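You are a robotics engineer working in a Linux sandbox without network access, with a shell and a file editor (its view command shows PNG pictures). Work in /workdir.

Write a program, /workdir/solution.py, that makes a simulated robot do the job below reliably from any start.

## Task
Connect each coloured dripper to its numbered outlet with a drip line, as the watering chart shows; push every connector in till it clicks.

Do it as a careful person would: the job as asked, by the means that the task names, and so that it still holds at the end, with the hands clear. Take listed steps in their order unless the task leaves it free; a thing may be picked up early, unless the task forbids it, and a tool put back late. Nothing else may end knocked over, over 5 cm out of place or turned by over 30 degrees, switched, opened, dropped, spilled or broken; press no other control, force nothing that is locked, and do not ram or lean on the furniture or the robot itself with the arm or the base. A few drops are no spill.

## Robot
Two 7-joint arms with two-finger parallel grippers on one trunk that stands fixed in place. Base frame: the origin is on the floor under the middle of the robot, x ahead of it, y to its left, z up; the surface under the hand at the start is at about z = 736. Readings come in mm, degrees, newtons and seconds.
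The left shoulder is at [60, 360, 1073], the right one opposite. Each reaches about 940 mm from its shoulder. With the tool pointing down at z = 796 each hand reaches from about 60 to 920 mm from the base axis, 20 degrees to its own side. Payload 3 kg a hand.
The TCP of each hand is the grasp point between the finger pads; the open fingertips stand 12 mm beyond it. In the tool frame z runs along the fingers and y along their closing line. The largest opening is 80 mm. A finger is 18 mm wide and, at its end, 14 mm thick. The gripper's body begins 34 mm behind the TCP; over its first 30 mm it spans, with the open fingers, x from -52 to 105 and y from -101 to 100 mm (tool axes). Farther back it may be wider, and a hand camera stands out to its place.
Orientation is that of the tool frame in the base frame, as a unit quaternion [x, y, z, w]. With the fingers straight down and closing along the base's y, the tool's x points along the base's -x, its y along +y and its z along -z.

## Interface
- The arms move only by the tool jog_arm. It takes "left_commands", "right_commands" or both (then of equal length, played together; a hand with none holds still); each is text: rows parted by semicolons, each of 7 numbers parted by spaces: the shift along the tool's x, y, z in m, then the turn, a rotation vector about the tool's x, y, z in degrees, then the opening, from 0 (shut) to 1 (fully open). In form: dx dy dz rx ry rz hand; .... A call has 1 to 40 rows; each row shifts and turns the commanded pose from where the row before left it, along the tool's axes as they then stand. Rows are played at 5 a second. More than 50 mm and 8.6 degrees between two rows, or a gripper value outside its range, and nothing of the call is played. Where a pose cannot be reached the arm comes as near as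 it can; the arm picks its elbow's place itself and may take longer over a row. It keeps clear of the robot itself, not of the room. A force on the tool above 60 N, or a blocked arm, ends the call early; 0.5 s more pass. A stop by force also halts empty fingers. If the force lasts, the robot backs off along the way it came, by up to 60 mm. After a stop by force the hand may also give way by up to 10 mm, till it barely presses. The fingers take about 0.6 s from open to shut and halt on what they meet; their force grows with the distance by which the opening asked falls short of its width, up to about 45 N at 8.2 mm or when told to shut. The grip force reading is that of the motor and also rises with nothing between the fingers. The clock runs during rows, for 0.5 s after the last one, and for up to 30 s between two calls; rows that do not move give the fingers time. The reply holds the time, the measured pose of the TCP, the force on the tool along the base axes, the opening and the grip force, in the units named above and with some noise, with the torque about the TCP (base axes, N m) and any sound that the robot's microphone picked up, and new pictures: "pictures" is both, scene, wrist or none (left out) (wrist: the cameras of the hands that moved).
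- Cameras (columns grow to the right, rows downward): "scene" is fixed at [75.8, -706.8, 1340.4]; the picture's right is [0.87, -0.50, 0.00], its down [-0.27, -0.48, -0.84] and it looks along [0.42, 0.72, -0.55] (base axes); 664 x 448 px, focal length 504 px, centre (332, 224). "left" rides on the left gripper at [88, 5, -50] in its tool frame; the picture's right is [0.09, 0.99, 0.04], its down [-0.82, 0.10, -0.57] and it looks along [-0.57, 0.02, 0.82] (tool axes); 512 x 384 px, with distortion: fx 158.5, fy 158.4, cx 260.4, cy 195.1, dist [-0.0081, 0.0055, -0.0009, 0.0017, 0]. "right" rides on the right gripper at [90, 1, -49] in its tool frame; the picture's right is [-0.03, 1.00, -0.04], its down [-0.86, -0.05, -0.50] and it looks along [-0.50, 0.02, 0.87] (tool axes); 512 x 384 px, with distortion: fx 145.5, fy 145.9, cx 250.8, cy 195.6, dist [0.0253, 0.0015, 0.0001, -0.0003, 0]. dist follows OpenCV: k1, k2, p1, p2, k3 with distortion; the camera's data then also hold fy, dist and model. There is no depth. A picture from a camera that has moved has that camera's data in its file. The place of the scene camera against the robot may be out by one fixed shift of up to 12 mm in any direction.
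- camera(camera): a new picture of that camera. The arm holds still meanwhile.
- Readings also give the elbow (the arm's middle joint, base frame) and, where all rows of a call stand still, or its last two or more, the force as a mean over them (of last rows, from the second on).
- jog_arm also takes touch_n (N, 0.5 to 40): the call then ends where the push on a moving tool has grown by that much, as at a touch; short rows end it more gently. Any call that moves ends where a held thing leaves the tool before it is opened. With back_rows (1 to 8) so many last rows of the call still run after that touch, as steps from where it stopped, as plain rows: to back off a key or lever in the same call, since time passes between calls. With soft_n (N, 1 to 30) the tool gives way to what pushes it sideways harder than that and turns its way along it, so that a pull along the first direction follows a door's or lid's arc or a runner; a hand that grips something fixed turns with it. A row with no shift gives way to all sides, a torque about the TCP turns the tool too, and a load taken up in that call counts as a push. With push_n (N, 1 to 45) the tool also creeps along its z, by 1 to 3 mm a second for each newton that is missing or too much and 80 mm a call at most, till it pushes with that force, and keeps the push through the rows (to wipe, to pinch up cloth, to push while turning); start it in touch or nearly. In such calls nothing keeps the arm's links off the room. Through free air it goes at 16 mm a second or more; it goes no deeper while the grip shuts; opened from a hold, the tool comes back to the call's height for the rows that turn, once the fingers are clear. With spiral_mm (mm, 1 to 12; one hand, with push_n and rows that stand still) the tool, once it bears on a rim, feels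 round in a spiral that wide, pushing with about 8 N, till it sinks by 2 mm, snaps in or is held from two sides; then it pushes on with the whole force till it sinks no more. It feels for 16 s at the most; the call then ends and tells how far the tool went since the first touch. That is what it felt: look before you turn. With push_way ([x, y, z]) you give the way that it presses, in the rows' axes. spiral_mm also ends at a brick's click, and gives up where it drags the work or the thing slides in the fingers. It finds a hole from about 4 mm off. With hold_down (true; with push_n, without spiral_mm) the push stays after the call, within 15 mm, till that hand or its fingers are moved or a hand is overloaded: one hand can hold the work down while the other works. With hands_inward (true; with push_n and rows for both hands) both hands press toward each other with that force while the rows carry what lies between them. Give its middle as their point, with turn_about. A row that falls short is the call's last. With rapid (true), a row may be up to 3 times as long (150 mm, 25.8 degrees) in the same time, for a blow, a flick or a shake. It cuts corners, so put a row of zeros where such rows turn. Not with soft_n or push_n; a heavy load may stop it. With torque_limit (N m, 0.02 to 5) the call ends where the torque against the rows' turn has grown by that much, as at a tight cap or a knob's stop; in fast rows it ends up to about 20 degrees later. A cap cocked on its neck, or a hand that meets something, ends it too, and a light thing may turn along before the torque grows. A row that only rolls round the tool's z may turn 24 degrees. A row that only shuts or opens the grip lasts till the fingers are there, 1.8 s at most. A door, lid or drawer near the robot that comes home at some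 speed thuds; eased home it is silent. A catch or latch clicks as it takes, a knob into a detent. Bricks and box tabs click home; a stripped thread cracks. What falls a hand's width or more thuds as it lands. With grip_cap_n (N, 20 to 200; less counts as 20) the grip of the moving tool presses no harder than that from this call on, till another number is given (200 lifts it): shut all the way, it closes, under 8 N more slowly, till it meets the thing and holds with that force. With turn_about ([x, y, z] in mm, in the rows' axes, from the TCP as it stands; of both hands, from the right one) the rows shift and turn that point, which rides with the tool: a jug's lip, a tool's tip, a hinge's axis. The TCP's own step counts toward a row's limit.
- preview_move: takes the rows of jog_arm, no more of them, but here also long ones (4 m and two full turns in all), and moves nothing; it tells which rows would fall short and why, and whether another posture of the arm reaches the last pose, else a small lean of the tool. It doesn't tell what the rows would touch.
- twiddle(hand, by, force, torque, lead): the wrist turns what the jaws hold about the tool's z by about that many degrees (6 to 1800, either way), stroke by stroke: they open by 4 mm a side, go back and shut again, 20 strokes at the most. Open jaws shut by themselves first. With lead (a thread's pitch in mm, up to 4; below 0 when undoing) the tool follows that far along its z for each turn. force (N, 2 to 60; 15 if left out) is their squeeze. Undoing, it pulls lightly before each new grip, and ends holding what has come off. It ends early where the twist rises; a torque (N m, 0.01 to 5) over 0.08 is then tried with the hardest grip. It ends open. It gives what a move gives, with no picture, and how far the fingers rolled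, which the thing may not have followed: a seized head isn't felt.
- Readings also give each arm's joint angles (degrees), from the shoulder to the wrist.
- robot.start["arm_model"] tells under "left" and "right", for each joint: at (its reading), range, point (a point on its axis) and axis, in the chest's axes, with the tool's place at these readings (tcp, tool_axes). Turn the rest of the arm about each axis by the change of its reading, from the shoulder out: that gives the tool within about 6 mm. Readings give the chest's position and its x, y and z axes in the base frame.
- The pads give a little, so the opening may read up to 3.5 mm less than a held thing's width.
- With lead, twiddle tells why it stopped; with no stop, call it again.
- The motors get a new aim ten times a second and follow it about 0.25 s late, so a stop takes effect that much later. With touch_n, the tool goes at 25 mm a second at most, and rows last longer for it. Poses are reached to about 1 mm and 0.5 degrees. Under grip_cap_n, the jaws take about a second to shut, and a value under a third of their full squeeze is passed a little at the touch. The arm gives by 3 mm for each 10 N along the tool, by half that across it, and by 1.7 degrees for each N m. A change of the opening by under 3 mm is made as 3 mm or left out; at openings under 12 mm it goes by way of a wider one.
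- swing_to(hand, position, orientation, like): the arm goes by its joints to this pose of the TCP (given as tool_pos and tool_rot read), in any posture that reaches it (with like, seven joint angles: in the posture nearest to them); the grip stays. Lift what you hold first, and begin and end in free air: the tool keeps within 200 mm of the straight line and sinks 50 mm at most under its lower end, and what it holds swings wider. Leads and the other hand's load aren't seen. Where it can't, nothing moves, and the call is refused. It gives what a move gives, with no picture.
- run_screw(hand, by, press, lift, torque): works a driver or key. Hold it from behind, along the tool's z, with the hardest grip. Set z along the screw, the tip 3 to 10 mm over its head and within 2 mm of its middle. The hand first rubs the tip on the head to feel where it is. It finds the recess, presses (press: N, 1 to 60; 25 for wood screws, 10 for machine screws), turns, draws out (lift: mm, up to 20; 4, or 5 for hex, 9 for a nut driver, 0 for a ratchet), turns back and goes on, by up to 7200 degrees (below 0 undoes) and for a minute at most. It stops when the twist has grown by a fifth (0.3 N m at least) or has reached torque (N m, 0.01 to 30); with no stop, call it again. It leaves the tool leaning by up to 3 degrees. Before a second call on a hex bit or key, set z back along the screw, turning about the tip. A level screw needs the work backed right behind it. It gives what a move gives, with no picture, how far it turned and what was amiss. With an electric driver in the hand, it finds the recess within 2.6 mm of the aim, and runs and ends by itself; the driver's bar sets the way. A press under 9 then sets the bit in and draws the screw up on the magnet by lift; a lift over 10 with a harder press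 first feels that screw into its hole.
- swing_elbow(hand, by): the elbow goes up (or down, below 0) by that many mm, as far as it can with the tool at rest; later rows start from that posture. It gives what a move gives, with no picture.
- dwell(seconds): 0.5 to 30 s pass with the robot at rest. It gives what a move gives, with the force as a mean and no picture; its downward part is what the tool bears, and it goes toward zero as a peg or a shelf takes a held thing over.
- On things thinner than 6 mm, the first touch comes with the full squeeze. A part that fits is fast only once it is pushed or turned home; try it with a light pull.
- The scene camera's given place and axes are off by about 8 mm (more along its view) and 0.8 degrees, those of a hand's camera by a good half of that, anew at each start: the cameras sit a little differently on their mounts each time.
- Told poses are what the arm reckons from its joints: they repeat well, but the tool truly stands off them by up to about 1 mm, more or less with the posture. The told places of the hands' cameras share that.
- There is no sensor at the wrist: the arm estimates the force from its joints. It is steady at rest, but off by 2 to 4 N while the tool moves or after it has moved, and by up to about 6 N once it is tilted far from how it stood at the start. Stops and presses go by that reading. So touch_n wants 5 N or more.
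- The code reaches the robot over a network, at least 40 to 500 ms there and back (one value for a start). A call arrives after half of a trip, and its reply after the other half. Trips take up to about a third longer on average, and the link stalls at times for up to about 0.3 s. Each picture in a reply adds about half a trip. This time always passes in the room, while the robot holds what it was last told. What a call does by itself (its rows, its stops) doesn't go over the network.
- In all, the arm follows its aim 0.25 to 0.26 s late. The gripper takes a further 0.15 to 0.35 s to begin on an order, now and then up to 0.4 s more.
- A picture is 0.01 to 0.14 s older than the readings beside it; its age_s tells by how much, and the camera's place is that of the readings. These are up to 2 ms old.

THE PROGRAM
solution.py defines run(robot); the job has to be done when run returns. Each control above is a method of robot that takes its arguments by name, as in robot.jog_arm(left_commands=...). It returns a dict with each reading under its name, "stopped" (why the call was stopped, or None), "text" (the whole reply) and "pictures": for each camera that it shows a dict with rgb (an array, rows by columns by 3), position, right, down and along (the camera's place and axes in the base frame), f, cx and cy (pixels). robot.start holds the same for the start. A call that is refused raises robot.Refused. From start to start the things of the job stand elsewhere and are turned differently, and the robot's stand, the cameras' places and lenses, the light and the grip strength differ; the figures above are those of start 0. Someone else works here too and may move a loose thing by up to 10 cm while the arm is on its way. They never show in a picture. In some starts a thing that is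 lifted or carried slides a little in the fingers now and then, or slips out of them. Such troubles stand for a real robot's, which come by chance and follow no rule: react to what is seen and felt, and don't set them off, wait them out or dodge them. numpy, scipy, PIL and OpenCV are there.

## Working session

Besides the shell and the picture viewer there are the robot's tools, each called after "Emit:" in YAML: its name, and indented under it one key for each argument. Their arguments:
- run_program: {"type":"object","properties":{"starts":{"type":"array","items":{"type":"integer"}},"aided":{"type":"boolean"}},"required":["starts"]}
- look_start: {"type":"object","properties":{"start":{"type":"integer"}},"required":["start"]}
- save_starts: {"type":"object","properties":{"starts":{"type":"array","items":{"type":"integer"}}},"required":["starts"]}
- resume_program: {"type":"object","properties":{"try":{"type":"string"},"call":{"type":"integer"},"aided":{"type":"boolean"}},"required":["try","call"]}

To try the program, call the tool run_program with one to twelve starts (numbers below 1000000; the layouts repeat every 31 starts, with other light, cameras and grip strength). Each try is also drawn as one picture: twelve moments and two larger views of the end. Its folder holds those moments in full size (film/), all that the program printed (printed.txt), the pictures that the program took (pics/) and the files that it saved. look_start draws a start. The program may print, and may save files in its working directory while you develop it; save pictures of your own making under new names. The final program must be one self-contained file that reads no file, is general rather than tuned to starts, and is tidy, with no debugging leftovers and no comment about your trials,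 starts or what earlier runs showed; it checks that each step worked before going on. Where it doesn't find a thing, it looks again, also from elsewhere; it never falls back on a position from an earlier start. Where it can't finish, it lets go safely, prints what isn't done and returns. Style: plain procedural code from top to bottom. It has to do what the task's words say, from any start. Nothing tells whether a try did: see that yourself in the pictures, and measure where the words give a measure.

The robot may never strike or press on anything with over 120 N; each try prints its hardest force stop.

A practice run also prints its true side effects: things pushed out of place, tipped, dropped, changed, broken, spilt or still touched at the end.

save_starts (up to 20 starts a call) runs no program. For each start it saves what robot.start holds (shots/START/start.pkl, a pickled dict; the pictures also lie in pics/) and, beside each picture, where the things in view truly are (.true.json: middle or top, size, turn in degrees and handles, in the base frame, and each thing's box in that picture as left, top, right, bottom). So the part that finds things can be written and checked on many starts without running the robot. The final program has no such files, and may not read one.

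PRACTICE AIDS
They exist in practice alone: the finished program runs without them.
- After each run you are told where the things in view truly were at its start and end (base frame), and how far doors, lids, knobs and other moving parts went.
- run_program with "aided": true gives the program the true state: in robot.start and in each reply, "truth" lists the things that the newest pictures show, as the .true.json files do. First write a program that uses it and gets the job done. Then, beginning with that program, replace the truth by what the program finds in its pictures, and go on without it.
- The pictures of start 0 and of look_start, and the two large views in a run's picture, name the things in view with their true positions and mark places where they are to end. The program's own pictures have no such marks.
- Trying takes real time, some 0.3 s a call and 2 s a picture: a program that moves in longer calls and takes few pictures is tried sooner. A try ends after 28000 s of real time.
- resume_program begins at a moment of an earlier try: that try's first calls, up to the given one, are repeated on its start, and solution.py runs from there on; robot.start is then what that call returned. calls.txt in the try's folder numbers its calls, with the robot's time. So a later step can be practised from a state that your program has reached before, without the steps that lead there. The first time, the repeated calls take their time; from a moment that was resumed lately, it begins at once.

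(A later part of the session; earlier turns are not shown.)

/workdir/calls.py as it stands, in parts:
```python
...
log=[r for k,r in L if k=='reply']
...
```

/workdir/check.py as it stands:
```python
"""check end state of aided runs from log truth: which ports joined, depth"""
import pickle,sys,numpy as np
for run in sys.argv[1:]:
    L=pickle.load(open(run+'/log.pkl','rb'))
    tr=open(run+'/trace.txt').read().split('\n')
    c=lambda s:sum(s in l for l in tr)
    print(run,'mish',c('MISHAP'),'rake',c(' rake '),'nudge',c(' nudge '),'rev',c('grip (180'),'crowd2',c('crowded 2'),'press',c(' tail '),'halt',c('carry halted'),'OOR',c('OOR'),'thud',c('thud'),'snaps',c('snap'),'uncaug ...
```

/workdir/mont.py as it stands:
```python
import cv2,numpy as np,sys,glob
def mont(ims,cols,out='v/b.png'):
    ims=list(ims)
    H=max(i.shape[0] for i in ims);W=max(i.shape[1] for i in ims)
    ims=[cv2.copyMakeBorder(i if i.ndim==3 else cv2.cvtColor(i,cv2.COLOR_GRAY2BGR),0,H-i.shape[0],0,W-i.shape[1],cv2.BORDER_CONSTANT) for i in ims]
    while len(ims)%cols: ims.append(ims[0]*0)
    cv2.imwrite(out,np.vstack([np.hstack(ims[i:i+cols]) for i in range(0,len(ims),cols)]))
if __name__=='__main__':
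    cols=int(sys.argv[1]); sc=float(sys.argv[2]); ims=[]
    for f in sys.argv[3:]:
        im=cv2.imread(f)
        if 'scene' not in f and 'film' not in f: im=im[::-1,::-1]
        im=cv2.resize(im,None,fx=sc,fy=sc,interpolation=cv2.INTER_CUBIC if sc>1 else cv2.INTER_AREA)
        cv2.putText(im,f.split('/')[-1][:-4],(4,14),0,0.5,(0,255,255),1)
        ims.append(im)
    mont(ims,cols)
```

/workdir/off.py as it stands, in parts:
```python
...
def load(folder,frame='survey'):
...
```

```bash
cd /workdir && python3 final.py && python3 check.py runs/044_* && grep -E "=====|rake|MISHAP|hardest|thud|nudge|STOP|stopped" runs/044_start407/trace.txt | cut -c1-200 | head -50; echo; grep -E "=====|MISHAP|hardest|thud|halted|OOR" runs/044_start404/trace.txt | cut -c1-220| head -30; echo; grep -E "=====|MISHAP|hardest|thud" runs/044_start395/trace.txt | cut -c1-260 | head -20
```

```text
1686 lines; long: [] []
runs/044_start395 mish 0 rake 2 nudge 0 rev 2 crowd2 4 press 6 halt 0 OOR 1 thud 0 snaps 10 uncaught 0  t1880.3 real 2493.00 cpu 53.71 pics 206
runs/044_start404 mish 1 rake 1 nudge 0 rev 1 crowd2 1 press 3 halt 4 OOR 8 thud 0 snaps 10 uncaught 2  t1620.2 real 2378.35 cpu 44.01 pics 174
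runs/044_start406 mish 0 rake 7 nudge 0 rev 4 crowd2 1 press 1 halt 0 OOR 0 thud 0 snaps 10 uncaught 0  t1605.0 real 2272.92 cpu 47.29 pics 215
runs/044_start407 mish 1 rake 5 nudge 1 rev 0 crowd2 5 press 0 halt 0 OOR 6 thud 0 snaps 10 uncaught 0  t1862.5 real 2565.65 cpu 56.70 pics 206
#45 t97.6 rake right [ -41.3 -223.8    7.5] -48.92 at -45.95 -188.81
#58 t128.3 rake right [-48.  -94.6   7.6] -78.26 at -38.17 -57.27
#71 t159.9 ===== red
#116 t305.9    .. (take_second_end tug) (stopped in row 18 (left hand): the force on the tool changed by as much as was asked; the commanded )
#133 t351.2    .. (insert push) (the left tool went since the first touch: [6.4, 0.6, -0.2] heard: snap stopped in row 14 (left hand): it sank and bears again, or is held from two sides; the commanded
#150 t383.0    .. (insert push) (the right tool went since the first touch: [7.9, 0.6, 0.2] heard: snap stopped in row 14 (right hand): it sank and bears again, or is held from two sides; the commande
#158 t399.9 ===== yellow
#163 t409.6 rake right [-91.6 -95.6   8.1] -84.01 at -77.84 -57.71
#176 t440.0 nudge right [-150.7  -51.    17.7] [-149.8 -115.9   17.7]
#245 t661.5    .. (set_aside lower_and_release) (stopped in row 12 (left hand): the force on the tool changed by as much as was asked; the commanded )
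#271 t715.2    .. (take_second_end tug) (stopped in row 19 (left hand): the force on the tool changed by as much as was asked; the commanded )
#284 t743.8    .. (insert push) (the left tool went since the first touch: [8.7, 0.3, 0.0] heard: snap stopped in row 14 (left hand): it sank and bears again, or is held from two sides; the commanded 
#302 t781.7    .. (insert push) (the right tool went since the first touch: [8.5, 0.0, 1.2] heard: snap stopped in row 14 (right hand): it sank and bears again, or is held from two sides; the commande
#313 t809.2 ===== blue
#318 t819.0 rake right [-100.1 -295.1    7.6] -81.75 at -96.24 -206.07
#417 t1073.1 rake left [-113.6  445.     7.9] 75.70 at -120.89 342.05
#422 t1086.6    .. (rake touch_down) (stopped in row 15 (left hand): the force on the tool changed by as much as was asked; the commanded )
#452 t1143.2    .. (take_second_end tug) (stopped in row 18 (left hand): the force on the tool changed by as much as was asked; the commanded )
#466 t1179.2    .. (insert push) (the left tool went since the first touch: [8.7, 0.6, 0.2] heard: snap stopped in row 14 (left hand): it sank and bears again, or is held from two sides; the commanded
#488 t1226.8    .. (insert push) (the right tool went since the first touch: [7.4, 0.6, 0.2] heard: snap stopped in row 14 (right hand): it sank and bears again, or is held from two sides; the command
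#499 t1253.0 ===== white
#552 t1418.0    .. (insert push) (the right tool went since the first touch: [5.9, 0.4, -0.3] heard: snap stopped in row 14 (right hand): it sank and bears again, or is held from two sides; the comman
#572 t1472.2    .. (take_second_end tug) (stopped in row 20 (right hand): the force on the tool changed by as much as was asked; the commanded)
#580 t1504.2    .. (insert caught_in_hole) (stopped in row 7 (right hand): the force on the tool changed by as much as was asked; the commanded )
#591 t1525.5 MISHAP white port white is empty
#611 t1582.7    .. (take_second_end tug) (stopped in row 21 (right hand): the force on the tool changed by as much as was asked; the commanded)
#617 t1603.2    .. (insert push) (the right tool went since the first touch: [8.9, 0.6, -0.1] heard: snap stopped in row 14 (right hand): it sank and bears again, or is held from two sides; the comman
#625 t1618.4 ===== green
#659 t1732.3    .. (insert push) (the right tool went since the first touch: [7.1, 0.6, -0.3] heard: snap stopped in row 14 (right hand): it sank and bears again, or is held from two sides; the comman
#679 t1784.0    .. (take_second_end tug) (stopped in row 17 (right hand): the force on the tool changed by as much as was asked; the commanded)
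#685 t1803.7    .. (insert push) (the right tool went since the first touch: [8.2, 0.4, 0.4] heard: snap stopped in row 14 (right hand): it sank and bears again, or is held from two sides; the command

#45 t82.5 ===== red
#149 t341.4 ===== yellow
#252 t563.0    .. (insert carry) (left hand OOR: row 2 (row 2: joint 3 at its end (1 is at the shoulder); short by 4.0 mm and 1.0 degr)
#254 t577.5    .. (insert push) (left hand OOR: row 3, 4, 5, 6, 7, 8, 9, 10, 11, 12, 13, 14 (row 3: joint 3 at its end (1 is at the s)
#260 t585.3    .. (insert carry) (left hand OOR: row 2 (row 2: joint 3 at its end (1 is at the shoulder); short by 7.0 mm and 0.0 degr)
#260 t585.3   carry halted (([-38.5 285.8  59. ] [-36.6 285.8  65.4] [ 2.3  1.9 -1.5]))
#263 t588.4    .. (insert carry) (left hand OOR: row 1 (row 1: joint 3 at its end (1 is at the shoulder); short by 4.0 mm and 0.0 degr)
#265 t602.5    .. (insert push) (left hand OOR: row 1, 2, 3, 4, 5, 6, 7, 8, 9, 10, 11, 12, 13, 14 (row 1: joint 3 at its end (1 is at)
#271 t610.4    .. (insert carry) (left hand OOR: row 2 (row 2: joint 3 at its end (1 is at the shoulder); short by 11.0 mm and 1.0 deg)
#271 t610.4   carry halted (([-41.7 286.8  56.5] [-36.5 285.8  65.6] [ 1.7 -0.1 -0.4]))
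#274 t613.2    .. (insert carry) (left hand OOR: row 1 (row 1: joint 3 at its end (1 is at the shoulder); short by 9.0 mm and 1.0 degr)
#274 t613.2   carry halted (([-41.8 286.7  57.5] [-36.5 285.8  65.6] [1.6 0.  0.1]))
#277 t616.0    .. (insert carry) (left hand OOR: row 1 (row 1: joint 3 at its end (1 is at the shoulder); short by 9.0 mm and 1.0 degr)
#277 t616.0   carry halted (([-40.7 286.4  58.4] [-36.5 285.8  65.6] [ 1.2  0.9 -0.3]))
#309 t662.2 MISHAP yellow port yellow is empty
#386 t847.0 ===== blue
#485 t1108.0 ===== white
#580 t1360.0 ===== green

#65 t128.4 ===== red
#242 t517.2 ===== yellow
#374 t838.4 ===== blue
#537 t1204.8 ===== white
#657 t1532.0 ===== green
```

```bash
cd /workdir && grep -vE "snap|as much as was asked" runs/044_start395/trace.txt | grep -E "\.\. " | cut -c1-260 | head; python3 - <<'E'
import pickle,glob
for d in sorted(glob.glob('runs/0[234]*_start*/log.pkl'))[-75:]:
    t=open(d.replace('log.pkl','trace.txt')).read().split('\n')
    for l in t:
        if 'stopped' in l and 'as much as was asked' not in l and 'sank' not in l and 'changed by' not in l: print(d[5:18],l[:230])
E
python3 calls.py runs/044_start404 222 256 j | cut -c1-200
```

```text
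#165 t370.6    .. (insert push) (the left tool went since the first touch: [5.7, 0.3, 2.1] stopped in row 14 (left hand): it sank and bears again, or is held from two sides; the commanded pos)
#187 t410.3    .. (press_home push) (stopped in row 7 (left hand): the force on the tool passed its limit at 61 N (the readings are from )
#220 t472.4    .. (insert push) (the right tool went since the first touch: [7.7, 1.0, 0.7] stopped in row 14 (right hand): it sank and bears again, or is held from two sides; the commanded po)
#485 t1094.5    .. (insert push) (the left tool went since the first touch: [5.7, -0.3, 1.8] stopped in row 14 (left hand): it sank and bears again, or is held from two sides; the commanded pos)
#522 t1172.6    .. (insert push) (the right tool went since the first touch: [6.3, -0.4, 0.2] stopped in row 14 (right hand): it sank and bears again, or is held from two sides; the commanded po)
#710 t1694.2    .. (insert push) (the right tool went since the first touch: [6.7, 0.5, 0.9] stopped in row 14 (right hand): it sank and bears again, or is held from two sides; the commanded po)
#750 t1794.7    .. (insert push) (the right tool went since the first touch: [6.7, 1.0, 1.7] stopped in row 14 (right hand): it sank and bears again, or is held from two sides; the commanded po)
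021_start41/l #539 t1452.6    .. (plug_in push) (the right tool went since the first touch: [15.4, 3.0, -4.5] heard: snap stopped in row 14 (right hand): the force on the tool passed its limit at 60 N (the readings are fro)
022_start49/l #580 t1408.3    .. (press_home push) (heard: snap stopped in row 14 (right hand): the arm was blocked; the commanded pose is now the measured one)
023_start51/l #148 t353.4    .. (lift_clear carry) (heard: thud, thud stopped in row 3 (right hand): the held thing left the tool; the commanded pose is now the measured )
023_start55/l #448 t1179.3    .. (plug_in push) (the right tool went since the first touch: [11.0, -1.3, 0.1] heard: snap stopped in row 14 (right hand): the force on the tool passed its limit at 60 N (the readings are fro)
024_start82/l #478 t1014.0    .. (park unwind) (the left upper arm leant on something, up to 47 N stopped in row 3 (left hand): the arm was blocked (upper arm on something outside); the commanded po)
024_start82/l #659 t1393.5    .. (rake touch_down) (hardest press of base, trunk or arm so far: 41 N stopped in row 10 (right hand): the force on the tool passed its limit at 64 N (the readings are fro)
025_start82/l #48 t89.9    .. (run sw) (stopped (left hand): the force on the tool passed its limit at 135 N (the readings are from after th)
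044_start395/ #187 t410.3    .. (press_home push) (stopped in row 7 (left hand): the force on the tool passed its limit at 61 N (the readings are from )
222 512.2 look_down l 3 t [-148.9  246.4  115.9] [  0.1 -14.6   0.3] err [ 1.3 -0.5  0.9] 0.5 F [ 1.3 -1.9 -0.9] o 79.7  [ 33   5 -13 150  10  40  14]
223 513.0 look_down l 1 t [-149.1  246.5  115.9] [  0.1 -14.7   0.3] err [-0.2  0.1  0. ] 0.1 F [ 1.2 -2.2 -0.6] o 79.7  [ 33   5 -13 150  10  40  14]
224 514.4 look_down l 3 t [-151.   316.4  114.5] [  0.1 -14.8  -0.3] err [-1.1 -0.2 -0.8] 0.4 F [ 1.  -0.9  0.7] o 79.7  [ 27   2 -18 154   7  39   7]
225 516.1 grasp l 3 t [-166.6  306.   114.6] [21.3 -7.4  4.5] err [ 0.7 -0.6  0. ] 0.2 F [-0.6 -1.2  0. ] o 79.7  [ 28  -2 -16 160   1  30  36]
226 517.4 grasp l 3 t [-182.3  296.4  114.7] [43.2  1.   6.1] err [0.7 0.3 0.1] 0.3 F [ 0.8 -0.8 -0.9] o 79.7  [ 27  -4 -12 164 -11  25  71]
227 518.7 grasp l 3 t [-199.   286.6  114.5] [64.9  9.7  4.7] err [-0.4  0.1 -0.3] 0.3 F [ 1.5  1.  -0.9] o 79.7  [ 24  -6  -6 166 -25  26 108]
228 520.6 grasp l 3 t [-215.7  276.8  114.9] [86.1 17.  -0.1] err [-0.4 -0.   0.3] 0.2 F [ 2.5  0.8 -1. ] o 79.7  [-37 -16  69 168   1  27 119]
229 522.2 grasp l 3 t [-215.3  276.5   59.4] [85.8 17.  -0. ] err [ 0.3 -0.2 -0.7] 0.2 F [0.7 0.6 0.2] o 79.7  [-82 -19 118 166   9  15 115]
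230 523.0 grasp l 1 t [-215.4  276.5   59.4] [85.8 17.  -0. ] err [-0.1  0.   0. ] 0.0 F [0.7 0.4 0.3] o 79.7  [-82 -19 118 166   9  15 115]
231 525.5 grasp l 6 t [-216.6  277.4   46.2] [86.3 16.9 -0. ] err [-0.6  0.4  1. ] 0.4 F [ 0.6 -0.4  1.3] o 24.0  [-86 -23 125 164  23  14 106]
232 526.9 grasp l 4 t7 [-216.1  277.4   32.6] [86.2 17.3 -0.1] err [ 0.2  0.2 -0.2] 0.3 F [0.6 0.8 0.2] o 24.0  [-90 -26 132 163  31  13 101]
233 529.6 grasp l 10 t6 [-216.   276.8   14.9] [86.3 17.5  0.1] err [ 0.  -0.5 -0.6] 0.3 F [0.6 0.6 1. ] o 24.0  [-93 -31 138 160  43  12  92]
234 531.1 set_fingers l 2 t [-216.   276.8   15. ] [86.2 17.4 -0. ] err [0.  0.  0.1] 0.1 F [0.3 0.6 2. ] o 14.7  [-93 -31 138 160  43  12  92]
235 533.6 carry l 3 t13 [-216.5  277.1   60.5] [85.7 17.4  0.4] err [-0.5  0.1  0.5] 0.5 F [ 0.6  0.5 -1. ] o 14.7  [-73 -27 115 164  35  20  97]
236 534.5 carry l 1 t13 [-216.4  277.1   60.2] [85.7 17.4  0.4] err [ 0.1 -0.  -0.3] 0.0 F [ 1.   0.5 -1.1] o 14.7  [-73 -27 116 164  35  20  97]
237 536.5 carry l 3 t13 [-184.7  278.4   67.4] [69.3 11.7  1.7] err [ 1.3 -0.1  0.7] 0.6 F [ 2.4  0.2 -1.1] o 14.7  [-85 -20 120 163  30  14  78]
238 538.4 carry l 3 t13 [-154.9  280.4   73.8] [52.1  5.7  1.8] err [-0.6  0.3 -0.3] 0.3 F [ 0.7 -0.7 -0.3] o 14.7  [-102  -15  129  160   27   13   56]
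239 540.3 carry l 3 t13 [-124.1  281.9   80.2] [35.4  0.1 -0.1] err [ 0.3 -0.1 -0.2] 0.3 F [ 0.6  0.3 -2.1] o 14.7  [-120  -13  141  155   30   17   31]
240 541.2 carry l 1 t13 [-124.3  281.9   80.1] [35.   0.1 -0.1] err [-0.2  0.  -0.1] 0.5 F [ 0.4  0.3 -1.8] o 14.7  [-120  -13  141  155   30   17   31]
241 542.1 raise_elbow l 0 t [-124.3  282.    80.1] [35.   0.1 -0.1] err [0.  0.1 0. ] 0.0 F [ 0.5  0.3 -1.7] o 14.7  [-120  -13  141  155   30   17   31]
242 544.1 carry l 3 t13 [-125.5  303.1  104.9] [35.   0.1 -0.1] err [-0.5 -0.2 -0. ] 0.2 F [ 0.8 -1.1 -1.9] o 14.7  [-114   -6  129  158   15   19   39]
243 545.0 carry l 1 t13 [-125.3  303.   104.9] [35.   0.1 -0.1] err [ 0.2 -0.1  0. ] 0.0 F [ 0.8 -1.1 -1.9] o 14.7  [-114   -6  129  158   15   19   39]
244 549.8 tug l 34 t6 [-124.4  332.6  105.8] [35.1 -0.2  0.1] err [  0.6 -25.5   0.8] 0.3 F [ 0.2 -5.1  0. ] o 14.7 STOP [-115   -5  125  159   14   19   36]
245 551.1 tug l 3 t [-125.   304.2  104.1] [35.1  0.2 -0.2] err [-0.   1.1 -0.9] 0.3 F [ 2.   1.5 -1. ] o 14.7  [-112   -7  127  158   17   19   37]
246 552.6 carry l 3 t13 [-125.6  286.1  104.1] [35.1  0.2 -0.2] err [-0.6 -0.2 -0.5] 0.1 F [1.4 1.7 0.9] o 14.7  [-110   -7  128  157   18   19   39]
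246 552.6 carry r 3 t13 [-125.4 -187.1  105.3] [-35.3  -0.4   0. ] err [-0.4 -0.1  0.2] 0.3 F [-0.4 -1.6  1.5] o 14.7  [ 143  -16 -128  149  -30   25   74]
247 556.0 carry r 6 t13 [ -95.4 -137.9   80.3] [-35.3  -0.4   0. ] err [-0.3  0.2  0.1] 0.2 F [ 3.3 -1.4 -0.1] o 14.7  [ 149  -30 -130  138  -47   31   90]
248 558.0 carry l 3 t13 [-93.3 286.3  94.3] [19.8  8.2 -1.5] err [ 0.1  0.2 -0. ] 0.3 F [0.6 1.8 0.1] o 14.7  [-120  -13  140  155   27    9   18]
249 560.1 carry l 3 t13 [-61.  285.5  84.6] [ 5.1 16.7 -0.8] err [ 0.  -0.6  0.1] 0.4 F [0.6 0.6 0. ] o 14.7  [-142  -18  162  152   31   -4   -1]
250 561.4 carry l 2 t13 [-50.2 285.5  81.4] [ 0.  19.  -0.2] err [ 0. -0.  0.] 0.4 F [ 1.6  2.2 -0.4] o 14.7  [-149  -19  164  153    4   -9   15]
252 563.0 carry l 3 t9 [-39.2 286.4  69.4] [-0.4 16.5  0.2] err [-2.6  0.8  3.4] 0.7 F [0.4 1.4 1.2] o 14.7  [-154  -21  164  149  -16   -6   30]
253 564.8 carry l 3 t9 [-32.7 285.9  47.1] [-0.1 16.1 -0. ] err [-0.1  0.1 -0.9] 0.1 F [ 1.1  1.2 -1.2] o 14.7  [-158  -26  165  146  -28   -7   40]
254 577.5 push l 14 t [-28.  286.9  47.2] [ 0.4 16.1  0. ] err [4.8 1.  0.1] 0.5 F [-0.3  1.9 -2.4] o 14.7  [-158  -26  165  145  -30   -7   42]
255 578.5 caught_in_hole l 2 t [-28.3 286.3  46.9] [ 0.5 16.1 -0. ] err [ 0.2 -0.6 -0.3] 0.1 F [ 0.8  2.2 -2.5] o 14.7  [-159  -26  164  144  -36   -6   48]
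256 581.1 caught_in_hole l 9 t6 [-27.9 291.6  46.8] [ 0.5 16.1 -0. ] err [ 0.5 -0.  -0.3] 0.1 F [ 0.2  1.  -1.6] o 14.7  [-160  -26  164  144  -37   -6   48]
```

```bash
cd /workdir && python3 - <<'E'
import glob,json,numpy as np,pickle
np.set_printoptions(precision=2,suppress=True,linewidth=200)
L=pickle.load(open('runs/044_start406/log.pkl','rb'));m=[r[1] for k,r in L if k=='mark'][-1];O,A=m['origin'],m['axes']
fs=sorted(glob.glob('runs/043_start406/pics/*.json'),key=lambda f:int(f.split('/')[-1].split('_')[0]))
for f in fs:
    n=int(f.split('/')[-1].split('_')[0])
    if 540<n<720:
        j=json.load(open(f)); r=np.array(j['right'])@A
        print(f.split('/')[-1][:5],((np.array(j['position'])-O)@A).round().astype(int),round(np.degrees(np.arctan2(-r[0],r[1]))),end=' | ')
E
echo; awk '$2>1140 && $2<1440 {printf "%s:%.1f%s ", $1,$2-p,($4=="jog_arm"?"":substr($4,1,1) substr($4,7,1))} {p=$2}' runs/043_start406/calls.txt
```

```text
547_l [-152  180   95] -1 | 553_l [-127  181  181] -4 | 564_r [-148  -77  100] 0 | 570_r [-122  -78  183] -2 | 580_r [-106 -402  265] -2 | 581_r [-147 -296  265] -2 | 582_r [-107 -190  265] -2 | 583_r [-148  -83  265] -2 | 584_r [-106   22  265] -2 | 585_r [-123 -298  185] -1 | 586_r [-123 -368  184] -1 | 587_r [-127 -233   77] -80 | 611_r [-148   81   98] 0 | 618_r [-122   82  183] -2 | 622_r [-106 -151  265] -2 | 623_r [-147 -260  265] -2 | 624_r [-208 -203  184] -2 | 625_r [-209 -273  183] -2 | 626_r [-234 -157  141] -60 | 635_r [-108 -292  265] -2 | 636_r [-148 -182  266] -2 | 637_r [-209 -203  185] -2 | 638_r [-209 -273  183] -2 | 639_r [-231 -143   77] -70 | 652_r [-148 -183  101] 0 | 662_r [-116 -184   77] 0 | 666_r [-124 -182  183] -2 | 677_r [-115 -182  186] -2 | 683_r [-106 -402  265] -2 | 684_r [-147 -297  265] -2 | 685_r [-106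 -190  266] -2 | 686_r [-147  -84  265] -2 | 687_r [-107   22  265] -2 | 696_r [-108   23  265] -2 | 697_r [-147  -84  264] -2 | 698_r [-108 -190  265] -2 | 699_r [-147 -296  266] -2 | 700_r [-107 -403  265] -2 | 709_r [-107   23  265] -2 | 710_r [-147  -84  265] -2 | 711_r [-107 -190  265] -2 | 712_r [-147 -297  265] -2 | 713_r [-107 -402  264] -2 | 714_r [-107 -344  265] -2 | 715_r [-146 -247  265] -2 | 716_r [-107 -151  265] -2 | 717_r [-146  -55  265] -2 | 719_r [-161  -20  184] -2 | 
536:2.4 537:0.9se 538:8.4 539:1.1se 540:8.9 541:1.2se 542:8.5 543:1.0se 544:6.2 545:1.1se 546:4.2 547:1.1se 548:4.4 549:1.2se 550:4.4 551:0.9se 552:10.0 553:0.1c 554:1.7 555:1.5 556:9.9 557:1.6 558:2.2 559:1.6 560:1.5 561:1.2 562:1.0se 563:2.4 564:1.4 565:2.1 566:1.2 567:2.8 568:1.4 569:2.4 570:0.9se 571:2.6 572:1.6se 573:2.9 574:4.5st 575:2.8 576:2.4 577:1.4 578:1.8 579:1.3 580:6.0 581:2.5 582:1.3 583:2.6 584:1.2 585:2.6 586:4.0 587:1.9se 588:6.7 589:4.6 590:1.2 591:9.4 592:0.1c 593:1.7 594:1.5 595:13.4 596:1.1 597:2.1 598:1.0 599:1.0 600:2.0 601:0.8 602:1.4 603:0.8 604:3.2 605:3.3st 606:2.4 607:1.7 608:2.6 609:1.2 610:2.9 611:1.4 612:1.0 613:3.3 614:2.7 615:2.2 616:1.4 617:1.4 618:1.2 619:0.9se 620:3.0 621:0.9se 622:1.6 623:1.5 624:1.4 625:1.4 626:1.5 627:3.8 628:2.4 629:3.6 630:4.2 631:1.2 632:1.4 633:1.1 634:0.9se 635:1.6 636:1.4 637:1.6 638:1.5 639:1.4 640:4.2 641:2.2 642:3.7 643:1.9 644:1.2 645:1.4 646:1.0 647:0.9se 648:1.6 649:1.6 650:1.4 651:1.4 652:1.6 653:2.1 654:1.4 655:1.5 656:1.4 657:1.9 658:1.2 
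```

```bash
cd /workdir && P=runs/043_start406/pics; python3 mont.py 3 0.9 $P/625_right.png $P/626_right.png $P/639_right.png; cat > solution.py <<'E'
def run(robot):
    print(robot.start["text"])
E
```

```text
(no output)
```

View /workdir/v/b.png

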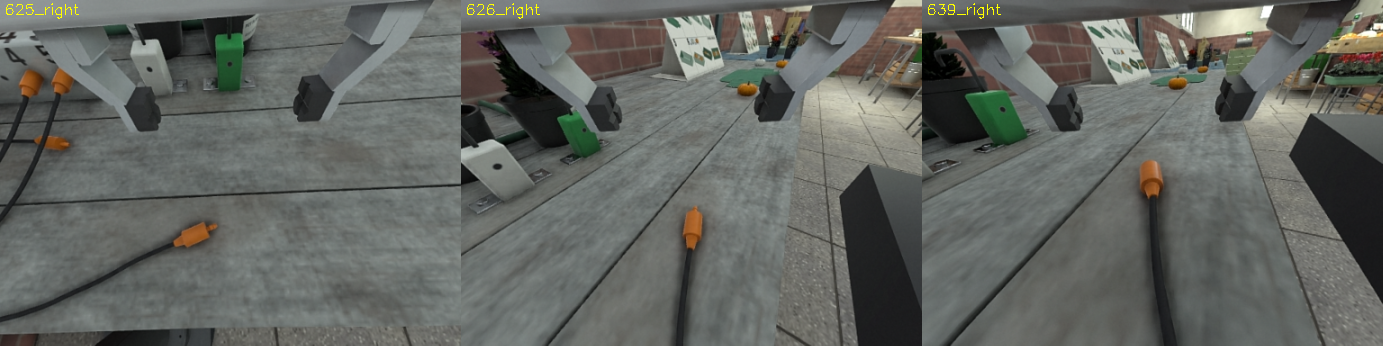

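Emit:
resume_program:
  try: "043_start406"
  call: 567

```text
start 406: the program ran to its end; ended at 1236 s after 0 calls; force stops 1, the hardest at 76 N; side effects: none; picture: runs/045_start406/film.png
truly, at the start (base frame, mm): drip line middle [263.0, 58.0, 741.0]; line connector middle [283.0, 323.0, 746.0], turned -17.0 degrees; line connector middle [281.0, -210.0, 746.0], turned -176.0 degrees; drip line middle [370.0, -65.0, 741.0]; line connector middle [287.0, 173.0, 746.0], turned 39.0 degrees; line connector middle [330.0, -322.0, 746.0], turned 164.0 degrees; drip line middle [450.0, 182.0, 742.0]; line connector middle [392.0, 436.0, 746.0], turned -132.0 degrees; line connector middle [488.0, -84.0, 746.0], turned -1.0 degrees; drip line middle [439.0, -26.0, 742.0]; line connector middle [446.0, 244.0, 747.0], turned -44.0 degrees; line connector middle [433.0, -297.0, 746.0], turned 178.0 degrees; drip line middle [423.0, 72.0, 741.0]; line connector middle [426.0, 342.0, 747.0], turned -43.0 degrees; line connector middle [423.0, -199.0, 746.0], turned 179.0 degrees; potted aster middle [614.0, -320.0, 826.0], turned -42.0 degrees
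truly, at the end (base frame, mm): drip line middle [379.0, 178.0, 753.0]; line connector middle [497.0, 7.0, 778.0], turned -92.0 degrees; drip line middle [377.0, 85.0, 754.0]; line connector middle [492.0, 252.0, 778.0], turned -88.0 degrees; line connector middle [499.0, -73.0, 778.0], turned -107.0 degrees; drip line middle [435.0, 178.0, 742.0]; line connector middle [392.0, 433.0, 746.0], turned -131.0 degrees; line connector middle [433.0, -90.0, 746.0], turned -9.0 degrees; drip line middle [314.0, -55.0, 748.0]; line connector middle [318.0, -278.0, 746.0], turned 22.0 degrees; line connector middle [496.0, 47.0, 779.0], turned 81.0 degrees; drip line middle [369.0, 17.0, 755.0]; line connector middle [494.0, 152.0, 778.0], turned -89.0 degrees; line connector middle [500.0, -113.0, 779.0], turned -15.0 degrees; potted aster middle [600.0, 363.0, 825.0], turned -64.0 degrees; potted aster middle [594.0, 254.0, 826.0], turned -155.0 degrees
time: 1236.2
left_tool_pos: [409.9, 354.6, 928.9]
left_tool_rot: [-0.011, 1.0, 0.0, -0.002]
left_wrist_force: [0.4, 0.0, -0.8]
left_moment: [-0.08, 0.16, -0.11]
left_opening: 80.1
left_gripper_force: 0.0
left_joint angles: [15.7, -20.5, -16.8, 163.6, -9.8, 36.8, 9.2]
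left_elbow: [30.9, 393.1, 1396.9]
right_tool_pos: [327.9, -278.6, 853.9]
right_tool_rot: [0.479, 0.87, -0.077, 0.088]
right_wrist_force: [0.6, -2.6, -0.6]
right_moment: [0.24, 0.0, 0.08]
right_opening: 80.1
right_gripper_force: 0.0
right_joint angles: [-135.3, 16.6, 147.8, 173.7, -51.5, 28.7, 118.6]
right_elbow: [74.0, -408.1, 1396.0]
right hand out of reach, approached as far as the arm can: row 9 (row 9: joint 4, 7 at its end (1 is at the shoulder); short by 4.0 mm and 3.0 degrees)
right joints allow a turn about the tool's z of: [0.0, -160.0]
chest position: [-0.2, -0.1, 1073.0]
chest axes: [[1.0, 0.0, 0.0], [0.0, 1.0, -0.0001], [0.0, 0.0001, 1.0]]
stops so far: 1, the hardest at 76 N
```

```bash
cd /workdir; awk '$2<1140 {d=$2-p; if ($4=="camera") c=$1; if (c && $1-c<8) printf "%s:%.1f%s ", $1,d,($4=="jog_arm"?"":substr($4,1,1) substr($4,7,1)); if (c && $1-c==8) print ""; if ($4=="swing_to") printf "[swing %s]\n",$1} {p=$2}' runs/043_start406/calls.txt; grep -E " rake |nudge|=====" runs/044_start406/trace.txt | cut -c1-120
```

```text
194:0.1c 195:1.7 196:1.5 197:12.5 198:1.2 199:1.4 200:1.2 201:0.9 
[swing 217]
222:0.1c 223:1.6 224:1.6 225:9.8 226:1.8 227:2.2 228:1.6 229:1.4 
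[swing 235]
322:0.1c 323:1.7 324:1.5 325:7.1 326:0.9 327:1.6 328:1.0 329:1.0 
[swing 337]
369:0.1c 370:1.7 371:1.5 372:7.8 373:1.4 374:2.2 375:1.6 376:1.4 
[swing 382]
491:0.1c 492:1.7 493:1.5 494:5.2 495:1.3 496:2.0 497:1.6 498:1.5 
508:0.1c 509:1.7 510:1.5 511:8.0 512:1.4 513:2.1 514:1.6 515:1.5 
[swing 521]
#45 t78.4 rake right [-22.7 -49.9   7.1] -94.44 at -16.28 79.74
#58 t104.7 rake right [-43.8 -53.5   7.2] -90.54 at -29.00 -15.66
#71 t130.8 ===== red
#203 t423.0 ===== yellow
#331 t699.9 ===== blue
#458 t999.8 ===== white
#463 t1007.5 rake right [ -91.4 -163.8    6.5] -87.65 at -77.49 -125.80
#546 t1234.7 ===== green
#551 t1242.5 rake right [-89.2 -53.5   6.9] -106.02 at -62.86 -16.75
#564 t1267.7 rake right [-92.  -64.7   7.1] -102.52 at -68.55 -27.41
#577 t1292.3 rake right [-95.5 -68.5   7.1] -98.67 at -73.40 -30.95
#590 t1317.0 rake right [-100.9  -72.4    7. ] -98.04 at -80.38 -34.69
```

Emit:
resume_program:
  try: "043_start406"
  call: 200

```text
start 406: the program ran to its end; ended at 396 s after 0 calls; force stops 0; side effects: drip line0 b is still touched; picture: runs/046_start406/film.png
truly, at the start (base frame, mm): drip line middle [263.0, 58.0, 741.0]; line connector middle [283.0, 323.0, 746.0], turned -17.0 degrees; line connector middle [281.0, -210.0, 746.0], turned -176.0 degrees; drip line middle [370.0, -65.0, 741.0]; line connector middle [287.0, 173.0, 746.0], turned 39.0 degrees; line connector middle [330.0, -322.0, 746.0], turned 164.0 degrees; drip line middle [450.0, 182.0, 742.0]; line connector middle [392.0, 436.0, 746.0], turned -132.0 degrees; line connector middle [488.0, -84.0, 746.0], turned -1.0 degrees; drip line middle [439.0, -26.0, 742.0]; line connector middle [446.0, 244.0, 747.0], turned -44.0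 degrees; line connector middle [433.0, -297.0, 746.0], turned 178.0 degrees; drip line middle [423.0, 72.0, 741.0]; line connector middle [426.0, 342.0, 747.0], turned -43.0 degrees; line connector middle [423.0, -199.0, 746.0], turned 179.0 degrees; potted aster middle [614.0, -320.0, 826.0], turned -42.0 degrees
truly, at the end (base frame, mm): drip line middle [373.0, 155.0, 769.0]; line connector middle [417.0, -77.0, 810.0], turned -63.0 degrees; drip line middle [370.0, -65.0, 741.0]; line connector middle [288.0, 174.0, 746.0], turned 44.0 degrees; line connector middle [331.0, -322.0, 746.0], turned 160.0 degrees; drip line middle [435.0, 180.0, 742.0]; line connector middle [391.0, 435.0, 746.0], turned -132.0 degrees; line connector middle [436.0, -89.0, 746.0], turned -4.0 degrees; drip line middle [433.0, -27.0, 742.0]; line connector middle [446.0, 243.0, 747.0], turned -161.0 degrees; line connector middle [436.0, -297.0, 746.0], turned 1.0 degrees; drip line middle [421.0, 71.0, 741.0]; line connector middle [426.0, 342.0, 747.0], turned -59.0 degrees; line connector middle [423.0, -199.0, 746.0], turned 179.0 degrees; potted aster middle [600.0, 363.0, 825.0], turned -64.0 degrees; potted aster middle [594.0, 254.0, 826.0], turned -155.0 degrees
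time: 396.1
left_tool_pos: [458.9, 350.9, 846.1]
left_tool_rot: [-0.011, 0.992, 0.016, 0.127]
left_wrist_force: [0.4, -0.8, -1.3]
left_moment: [0.25, 0.07, -0.1]
left_opening: 23.7
left_gripper_force: 0.0
left_joint angles: [-145.9, -4.4, 145.2, 164.2, -13.6, -2.5, 14.7]
left_elbow: [161.9, 348.1, 1382.9]
right_tool_pos: [415.7, -75.2, 818.6]
right_tool_rot: [0.291, 0.957, 0.0, -0.001]
right_wrist_force: [1.1, -2.5, 0.2]
right_moment: [0.33, 0.13, -0.06]
right_opening: 14.8
right_gripper_force: 42.1
right_joint angles: [-101.5, -18.5, 144.8, 144.3, 28.2, 22.9, 52.3]
right_elbow: [139.0, -209.1, 1351.0]
left joints allow a turn about the tool's z of: [240.0, -170.0]
chest position: [-0.0, -0.2, 1073.0]
chest axes: [[1.0, 0.0, -0.0001], [0.0, 1.0, 0.0], [0.0001, 0.0, 1.0]]
```

Emit:
resume_program:
  try: "043_start406"
  call: 494

```text
start 406: the program ran to its end; ended at 1055 s after 0 calls; force stops 1, the hardest at 68 N; side effects: drip line4 a is still touched; drip line4 b is still touched; picture: runs/047_start406/film.png
truly, at the start (base frame, mm): drip line middle [263.0, 58.0, 741.0]; line connector middle [283.0, 323.0, 746.0], turned -17.0 degrees; line connector middle [281.0, -210.0, 746.0], turned -176.0 degrees; drip line middle [370.0, -65.0, 741.0]; line connector middle [287.0, 173.0, 746.0], turned 39.0 degrees; line connector middle [330.0, -322.0, 746.0], turned 164.0 degrees; drip line middle [450.0, 182.0, 742.0]; line connector middle [392.0, 436.0, 746.0], turned -132.0 degrees; line connector middle [488.0, -84.0, 746.0], turned -1.0 degrees; drip line middle [439.0, -26.0, 742.0]; line connector middle [446.0, 244.0, 747.0], turned -44.0 degrees; line connector middle [433.0, -297.0, 746.0], turned 178.0 degrees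; drip line middle [423.0, 72.0, 741.0]; line connector middle [426.0, 342.0, 747.0], turned -43.0 degrees; line connector middle [423.0, -199.0, 746.0], turned 179.0 degrees; potted aster middle [614.0, -320.0, 826.0], turned -42.0 degrees
truly, at the end (base frame, mm): drip line middle [379.0, 178.0, 753.0]; line connector middle [489.0, 352.0, 778.0], turned -87.0 degrees; line connector middle [497.0, 7.0, 778.0], turned -92.0 degrees; drip line middle [377.0, 85.0, 754.0]; line connector middle [499.0, -73.0, 778.0], turned -108.0 degrees; drip line middle [436.0, 179.0, 742.0]; line connector middle [392.0, 434.0, 746.0], turned -131.0 degrees; line connector middle [436.0, -89.0, 746.0], turned -8.0 degrees; drip line middle [388.0, -117.0, 741.0]; line connector middle [466.0, 131.0, 746.0], turned 149.0 degrees; line connector middle [409.0, -380.0, 746.0], turned 14.0 degrees; drip line middle [375.0, -45.0, 772.0]; line connector middle [492.0, 152.0, 779.0], turned -96.0 degrees; line connector middle [423.0, -276.0, 810.0], turned -47.0 degrees; potted aster middle [600.0, 145.0, 835.0], turned -47.0 degrees; potted aster middle [594.0, 254.0, 826.0], turned -155.0 degrees
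time: 1054.8
left_tool_pos: [486.2, 151.4, 788.1]
left_tool_rot: [-0.016, 0.992, 0.003, 0.122]
left_wrist_force: [-3.2, -1.0, -1.2]
left_mean force: [-13.63, -0.81, -0.8]
left_moment: [-0.02, -0.11, -0.04]
left_opening: 14.8
left_gripper_force: 41.8
left_joint angles: [52.2, 24.2, -19.9, 147.2, 15.7, -1.4, 20.9]
left_elbow: [205.0, 218.9, 1329.9]
right_tool_pos: [420.5, -273.8, 819.4]
right_tool_rot: [0.287, 0.958, -0.001, -0.001]
right_wrist_force: [1.4, -2.0, -0.3]
right_mean force: [1.67, -2.08, -0.36]
right_moment: [0.38, -0.07, 0.04]
right_opening: 14.8
right_gripper_force: 42.2
right_joint angles: [-123.5, -7.2, 141.3, 160.4, 18.0, 14.7, 34.0]
right_elbow: [159.9, -302.1, 1378.0]
left joints allow a turn about the tool's z of: [300.0, -140.0]
the left tool went since the first touch: [7.3, -0.1, 0.2]
chest position: [-0.0, -0.2, 1073.0]
chest axes: [[1.0, 0.0, 0.0], [0.0, 1.0, 0.0], [0.0, 0.0, 1.0]]
stops so far: 1, the hardest at 68 N
stopped in row 14 (left hand): it sank and bears again, or is held from two sides; the commanded pose is now the measured one
```

```bash
cd /workdir && python3 final.py && cat src/f_take.py | sed -n '/^def rake/,/^def line_over_edge/p' && python3 calls.py runs/044_start406 551 600 | grep -E "rake|touch_down" | cut -c1-150; sed -n '/===== green/,$p' runs/044_start406/trace.txt | cut -c1-200 | head -30; ls exp
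```

```text
1686 lines; long: [] []
def rake(job, hand, connector, found, end=LANE):
    """Hook the line behind its connector with shut fingers and draw it away from the ports."""
    def pose_at(x, y, rise=0.0):
        pitch = min(np.interp(x, (-100, -30, -16), (5, 25, 33)), roomy_pitch(job, hand, x + 30))
        return at(x, y, tip_drop(pitch) + 1.2 + rise, 0, pitch)

    line = line_behind(job.views, connector)
    plugs = np.array([1e4] + [job.ports[port][1] for port in job.plugged])
    choices = []
    for k in range(3, len(line) - 1):
        y = line[k, 1]
        behind = line[np.abs(line[:, 1] - y) < 15, 0].max() + 6
        x = behind + 9
        while clearance(job, pose_at(x, y), HAND + SHUT_FINGERS) < 2:
            x -= 1.5
        fingers = grid(x + np.arange(-9, 14, 2), y + np.arange(-15, 16, 3), RADIUS)
        on_body = (abs(y - connector.centre[1]) < 28) + 2 * any(gap_to(other, fingers) < 3 for other in found)
        worth = min(x - behind, 5) - 0.2 * k - 30 * on_body - 30 * (np.abs(plugs - y).min() < 42)
        choices.append((worth, x, y))
    _, x, y = max(choices)
    end = min(end, x - 45)
    trace("rake", hand, connector.centre, connector.yaw, "at", x, y)
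    rise = touch_down(job, hand, pose_at(x, y))
    if rise < 17:
        way = [pose_at(x - 12, y, max(rise - 0.5, 0))] + [pose_at(s, y) for s in np.linspace(x - 20, end, 4)]
        move(job, {hand: way}, step=5, touch_n=18)
        job.last_seen[hand] = np.array([end - 8, connector.centre[1], RADIUS])
    move(job, {hand: [shifted(tool_pose(job, hand), [3, 0, 25])]}, step=15)
    withdraw(job, hand)


def line_over_edge(job):
552 1246.0 touch_down r 9 t [-62.9 -16.5  69.9] [-0.  15.6  0.2] err [0.  0.3 0.1] 0.2 F [ 2.8 -3.3  0.2] o 0.0  
553 1248.2 touch_down r 8 t8 [-62.3 -16.8  36.1] [-0.  15.6  0.2] err [ 0.6 -0.2  1.1] 0.1 F [ 2.3 -2.2  0.2] o 0.0  
554 1251.4 touch_down r 15 t6 [-61.6 -16.7  21.9] [-0.  15.7  0.2] err [1.  0.  6.3] 0.2 F [ 4.1 -2.8  2.9] o 0.0 STOP 
555 1255.2 rake r 16 t18 [-123.1  -16.5   16. ] [-0.1  5.2 -0.3] err [1.9 0.2 2.1] 0.3 F [ 9.6 -3.6  5.1] o 0.0  
556 1256.4 rake r 3 t [-122.4  -17.3   39. ] [-0.1  4.8 -0.4] err [-3.2 -0.9 -3.1] 0.4 F [ 2.  -2.4 -1. ] o 0.0  
565 1272.1 touch_down r 13 t [-69.  -27.3  68.8] [-0.1 13.9 -0.2] err [-0.6  0.1 -1.8] 0.3 F [ 3.1 -2.3 -0.4] o 0.0  
566 1274.3 touch_down r 8 t8 [-68.7 -27.1  35. ] [-0.1 13.9 -0.2] err [0.1 0.3 0.7] 0.1 F [ 2.2 -3.3 -0.1] o 0.0  
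567 1277.9 touch_down r 15 t6 [-66.9 -26.6  19.5] [-0.1 14.2 -0. ] err [1.7 0.7 4.6] 0.3 F [ 2.1 -3.5  2.4] o 0.0 STOP 
568 1280.0 rake r 15 t18 [-84.2 -28.1  20.7] [-0.2  8.4  0.1] err [40.8 -0.6  6.8] 3.4 F [ 4.4 -3.7  2.5] o 0.0 STOP 
569 1281.2 rake r 3 t [-81.7 -28.6  44.6] [-0.2  8.3  0.1] err [-0.5 -0.6 -1.1] 0.1 F [ 2.  -1.9 -0.4] o 0.0  
578 1296.6 touch_down r 13 t [-74.4 -30.9  69.6] [ 0.3 12.6  0.1] err [-1.7  0.4 -0. ] 0.4 F [ 1.3 -2.2 -1.2] o 0.0  
579 1298.8 touch_down r 8 t8 [-73.7 -30.5  35. ] [ 0.3 12.6 -0.1] err [0.2 0.4 0.3] 0.2 F [-0.3 -3.2 -0.8] o 0.0  
580 1302.4 touch_down r 15 t6 [-72.5 -30.2  19.3] [-0.3 12.9 -0. ] err [1.  0.5 4.4] 0.5 F [ 1.8 -3.6  2.3] o 0.0 STOP 
581 1304.5 rake r 15 t18 [-89.3 -30.4  20.3] [-0.4  7.3  0.1] err [35.7  0.5  6.4] 2.4 F [ 3.4 -2.1  2. ] o 0.0 STOP 
582 1305.7 rake r 3 t [-86.6 -30.8  43.5] [-0.4  7.2  0.1] err [-0.3 -0.4 -1.8] 0.1 F [ 1.3 -2.2 -1.3] o 0.0  
591 1321.3 touch_down r 13 t [-80.5 -34.8  69. ] [ 0.  10.6 -0. ] err [-0.1 -0.  -0.5] 0.1 F [ 1.9 -3.   0.5] o 0.0  
592 1323.5 touch_down r 8 t8 [-79.5 -35.   34.9] [ 0.  10.6 -0. ] err [ 0.9 -0.2  0.6] 0.0 F [ 1.7 -1.8 -0.4] o 0.0  
593 1327.2 touch_down r 15 t6 [-78.2 -34.6  17.9] [-0.  10.9  0.2] err [1.7 0.2 3.2] 0.4 F [ 3.1 -3.2  2. ] o 0.0 STOP 
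594 1330.2 rake r 12 t18 [-125.6  -34.    16.2] [ 0.   5.  -0.1] err [-0.2  0.7  2.3] 0.1 F [ 4.6 -2.   5.2] o 0.0  
595 1331.3 rake r 3 t [-123.6  -34.3   39.2] [ 0.   4.9 -0.2] err [-0.9 -0.7 -3.2] 0.2 F [ 0.5 -3.1  1.2] o 0.0  
#546 t1234.7 ===== green
#551 t1242.5 survey right ([ -89  -54    7 -106   84])
#551 t1242.5   ranked ((-122 None False -53))
#551 t1242.5 rake right [-89.2 -53.5   6.9] -106.02 at -62.86 -16.75
#554 t1251.4    .. (rake touch_down) (stopped in row 13 (right hand): the force on the tool changed by as much as was asked; the commanded)
#554 t1251.4   down [1.3 0.1 6.9] [ 4.1 -2.8  2.9]
#564 t1267.7 survey right ([ -92  -65    7 -103   84])
#564 t1267.7   ranked ((-74 None False -64))
#564 t1267.7 rake right [-92.  -64.7   7.1] -102.52 at -68.55 -27.41
#567 t1277.9    .. (rake touch_down) (stopped in row 15 (right hand): the force on the tool changed by as much as was asked; the commanded)
#567 t1277.9   down [1.6 0.9 4.6] [ 2.1 -3.5  2.4]
#568 t1280.0    .. (take rake) (stopped in row 8 (right hand): the force on the tool changed by as much as was asked; the commanded )
#577 t1292.3 survey right ([-95 -69   7 -99  85])
#577 t1292.3   ranked ((54 None False -68))
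#577 t1292.3 rake right [-95.5 -68.5   7.1] -98.67 at -73.40 -30.95
#580 t1302.4    .. (rake touch_down) (stopped in row 15 (right hand): the force on the tool changed by as much as was asked; the commanded)
#580 t1302.4   down [0.9 0.7 4.6] [ 1.8 -3.6  2.3]
#581 t1304.5    .. (take rake) (stopped in row 8 (right hand): the force on the tool changed by as much as was asked; the commanded )
#590 t1317.0 survey right ([-101  -72    7  -98   86])
#590 t1317.0   ranked ((-96 None False -72))
#590 t1317.0 rake right [-100.9  -72.4    7. ] -98.04 at -80.38 -34.69
#593 t1327.2    .. (rake touch_down) (stopped in row 15 (right hand): the force on the tool changed by as much as was asked; the commanded)
#593 t1327.2   down [2.2 0.1 3.4] [ 3.1 -3.2  2. ]
#603 t1342.8 survey right ([-157  -65    7 -124   90])
#603 t1342.8   ranked ((55 (180 0) False -64))
#607 t1350.2 survey right ([-157  -65    7 -124   90])
#610 t1356.7 grasp right [-156.8  -64.2    7.3 -123.5    0.1   92.6] crowded 2 grip (180 0) 
#613 t1362.8   down [ 0.3  0.2 -0.7] [ 1.7 -2.8  1.8] [  1.  26.  28. 148. -56.  14.  25.]
#614 t1364.2   shut 14.30 42.00
#615 t1366.7 spot [-118.  -351.6    4. ] room 44.82 worth 52.20
base.py
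e1.py
e2.py
e3.py
e4.py
e5.py
e6.py
elbow.py
final_v1.py
final_v2.py
final_v3.py
inject.py
press.py
src_v1
src_v2
src_v3
src_v4
src_v5
src_v6
src_v7
src_v8
src_v9
state_021_start65.pkl
state_022_start50.pkl
state_023_start58.pkl
state_024_start82.pkl
```

```bash
cd /workdir && cat exp/base.py; echo ----; cat exp/e6.py | head -30; awk '{d=$2-p; if (($1>199 && $1<218)||($1>324 && $1<338)) printf "%s:%.1f%s ", $1,d,($4=="jog_arm"?"":substr($4,1,1) substr($4,7,1))} {p=$2}' runs/043_start406/calls.txt; echo; awk '{d=$2-p; if (($1>470 && $1<556)) printf "%s:%.1f%s ", $1,d,($4=="jog_arm"?"":substr($4,1,1) substr($4,7,1))} {p=$2}' runs/043_start407/calls.txt;  cat > solution.py <<'E'
def run(robot):
    print([l for l in robot.start["text"].split("\n") if "stop" in l or "heard" in l or "tool_pos" in l or "opening" in l])
E
```

```text
import numpy as np, cv2, pickle, time
from scipy.spatial.transform import Rotation as Rot
S={}
LOG=[]
def note(r):
    S.update({k:v for k,v in r.items()})
    LOG.append(r)
    return r
def pose(h):
    return np.array(S[h+'_tool_pos'],float), Rot.from_quat(S[h+'_tool_rot']).as_matrix()
def ori(yaw=0,pitch=0,roll=0):
    return Rot.from_euler('ZXY',[yaw,roll,-pitch],degrees=True).as_matrix()@np.diag([-1.,1,-1])
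GR={'left':1.0,'right':1.0}
def rows(p,R,way,g,step=45,turn=8):
    out=[]
    for q,Q in way:
        q=np.array(q,float)
        rv=Rot.from_matrix(R.T@Q).as_rotvec()
        n=max(1,int(np.ceil(max(np.linalg.norm(q-p)/step,np.degrees(np.linalg.norm(rv))/turn))))
        d=(q-p)/n
        for i in range(n):
            out.append([*(R.T@d/1000),*np.degrees(rv/n),g])
            R=R@Rot.from_rotvec(rv/n).as_matrix()
        p=q
    return out
def txt(rs): return '; '.join(' '.join(f'{v:.6f}' for v in r) for r in rs)
def move(robot,h,way,g=None,step=45,turn=8,pics=None,still=0,**kw):
    if g is not None: GR[h]=g/80
    rs=rows(*pose(h),way,GR[h],step,turn)+[[0]*6+[GR[h]]]*still
    for i in range(0,len(rs),40):
        k=dict(kw)
        if pics and i+40>=len(rs): k['pictures']=pics
        t=time.time()
        r=note(robot.jog_arm(**{h+'_commands':txt(rs[i:i+40])},**k))
        if r['stopped']: print('STOP',r['stopped']); break
    p,R=pose(h)
    if way: print(h,'t',S['time'],'err',np.round(p-way[-1][0],1),np.round(np.degrees(Rot.from_matrix(R.T@way[-1][1]).magnitude()),1),'F',S[h+'_wrist_force'],'q',S[h+'_joint angles'])
    return r
def save():
    pickle.dump(LOG,open('log.pkl','wb'))
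----

import glob as _glob
def _run(robot):
    S=[_pickle.load(open(f,'rb')) for f in _glob.glob('/workdir/exp/state_*.pkl') if _WHICH[int(robot.start['time'])//10] in f]
    job=SimpleNamespace(**S[0]); job.robot=robot; job.reading=dict(robot.start,pictures={})
    job.aim={h:read_pose(robot.start,h) for h in HANDS}
    job.opening={h:(0 if robot.start[h+'_opening']<18 else WIDE) for h in HANDS}
    hand=max(HANDS,key=lambda h:abs(robot.start[h+'_joint angles'][4])+abs(robot.start[h+'_joint angles'][2])/3)
    st=_pickle.load(open('/workdir/shots/0/start.pkl','rb'))
    print(hand,np.round(robot.start[hand+'_joint angles']))
    robot.start=dict(robot.start,**{k:st[k] for k in ('arm_model','left_joint angles','right_joint angles')})
    unwind(job,hand)
    move(job,{hand:[easy(job, hand, -90, job.limit[hand] - SIDE[hand] * 70, 190, 0)]})
    print(np.round(job.reading[hand+'_joint angles']))
    print('elbow',max(((np.array(r['left_elbow'])-job.origin)@job.axes)[1] for k,r in _LOG if k=='reply' and 'left_elbow' in r))
    print('\n'.join(l[:170] for l in _OUT))
_WHICH={34:'start65',61:'start50',135:'start58',13:'start82',160:'start82',161:'start82',100:'start82',101:'start82',40:'start82'}
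200:1.2 201:0.9 202:2.5 203:1.0 204:1.2 205:0.8 206:1.2 207:0.9se 208:0.9se 209:2.0 210:1.3se 211:0.9se 212:1.9 213:1.1se 214:1.2 215:0.9se 216:1.2 217:4.6st 325:7.1 326:0.9 327:1.6 328:1.0 329:1.0 330:2.0 331:0.8 332:1.3 333:1.5 334:1.2 335:1.2 336:0.8 337:4.5st 
471:5.1 472:2.8 473:1.7 474:2.9 475:1.7 476:2.9 477:4.3 478:1.1se 479:3.1 480:5.2 481:1.6 482:9.7 483:0.4c 484:2.2 485:1.9 486:4.5 487:1.7 488:2.4 489:1.7 490:1.9 491:1.5 492:1.2se 493:3.2 494:1.2se 495:3.1 496:5.2st 497:3.1 498:2.6 499:2.7 500:1.9 501:1.9 502:1.9 503:5.5 504:2.6 505:1.4 506:2.1 507:1.8 508:1.2se 509:1.9 510:2.0 511:1.9 512:2.0 513:1.8 514:6.1 515:2.6 516:1.5 517:2.0 518:1.8 519:1.1se 520:1.9 521:1.8 522:2.0 523:1.9 524:1.9 525:6.0 526:2.7 527:1.5 528:2.1 529:1.8 530:1.2se 531:1.9 532:2.0 533:2.0 534:1.9 535:2.1 536:5.9 537:2.5 538:1.5 539:2.1 540:1.7 541:1.3se 542:1.9 543:2.6 544:1.9 545:1.9 546:1.9 547:3.6 548:1.9 549:1.2se 550:2.1 551:1.2se 552:1.2se 553:1.5 554:1.5 555:1.6 
```

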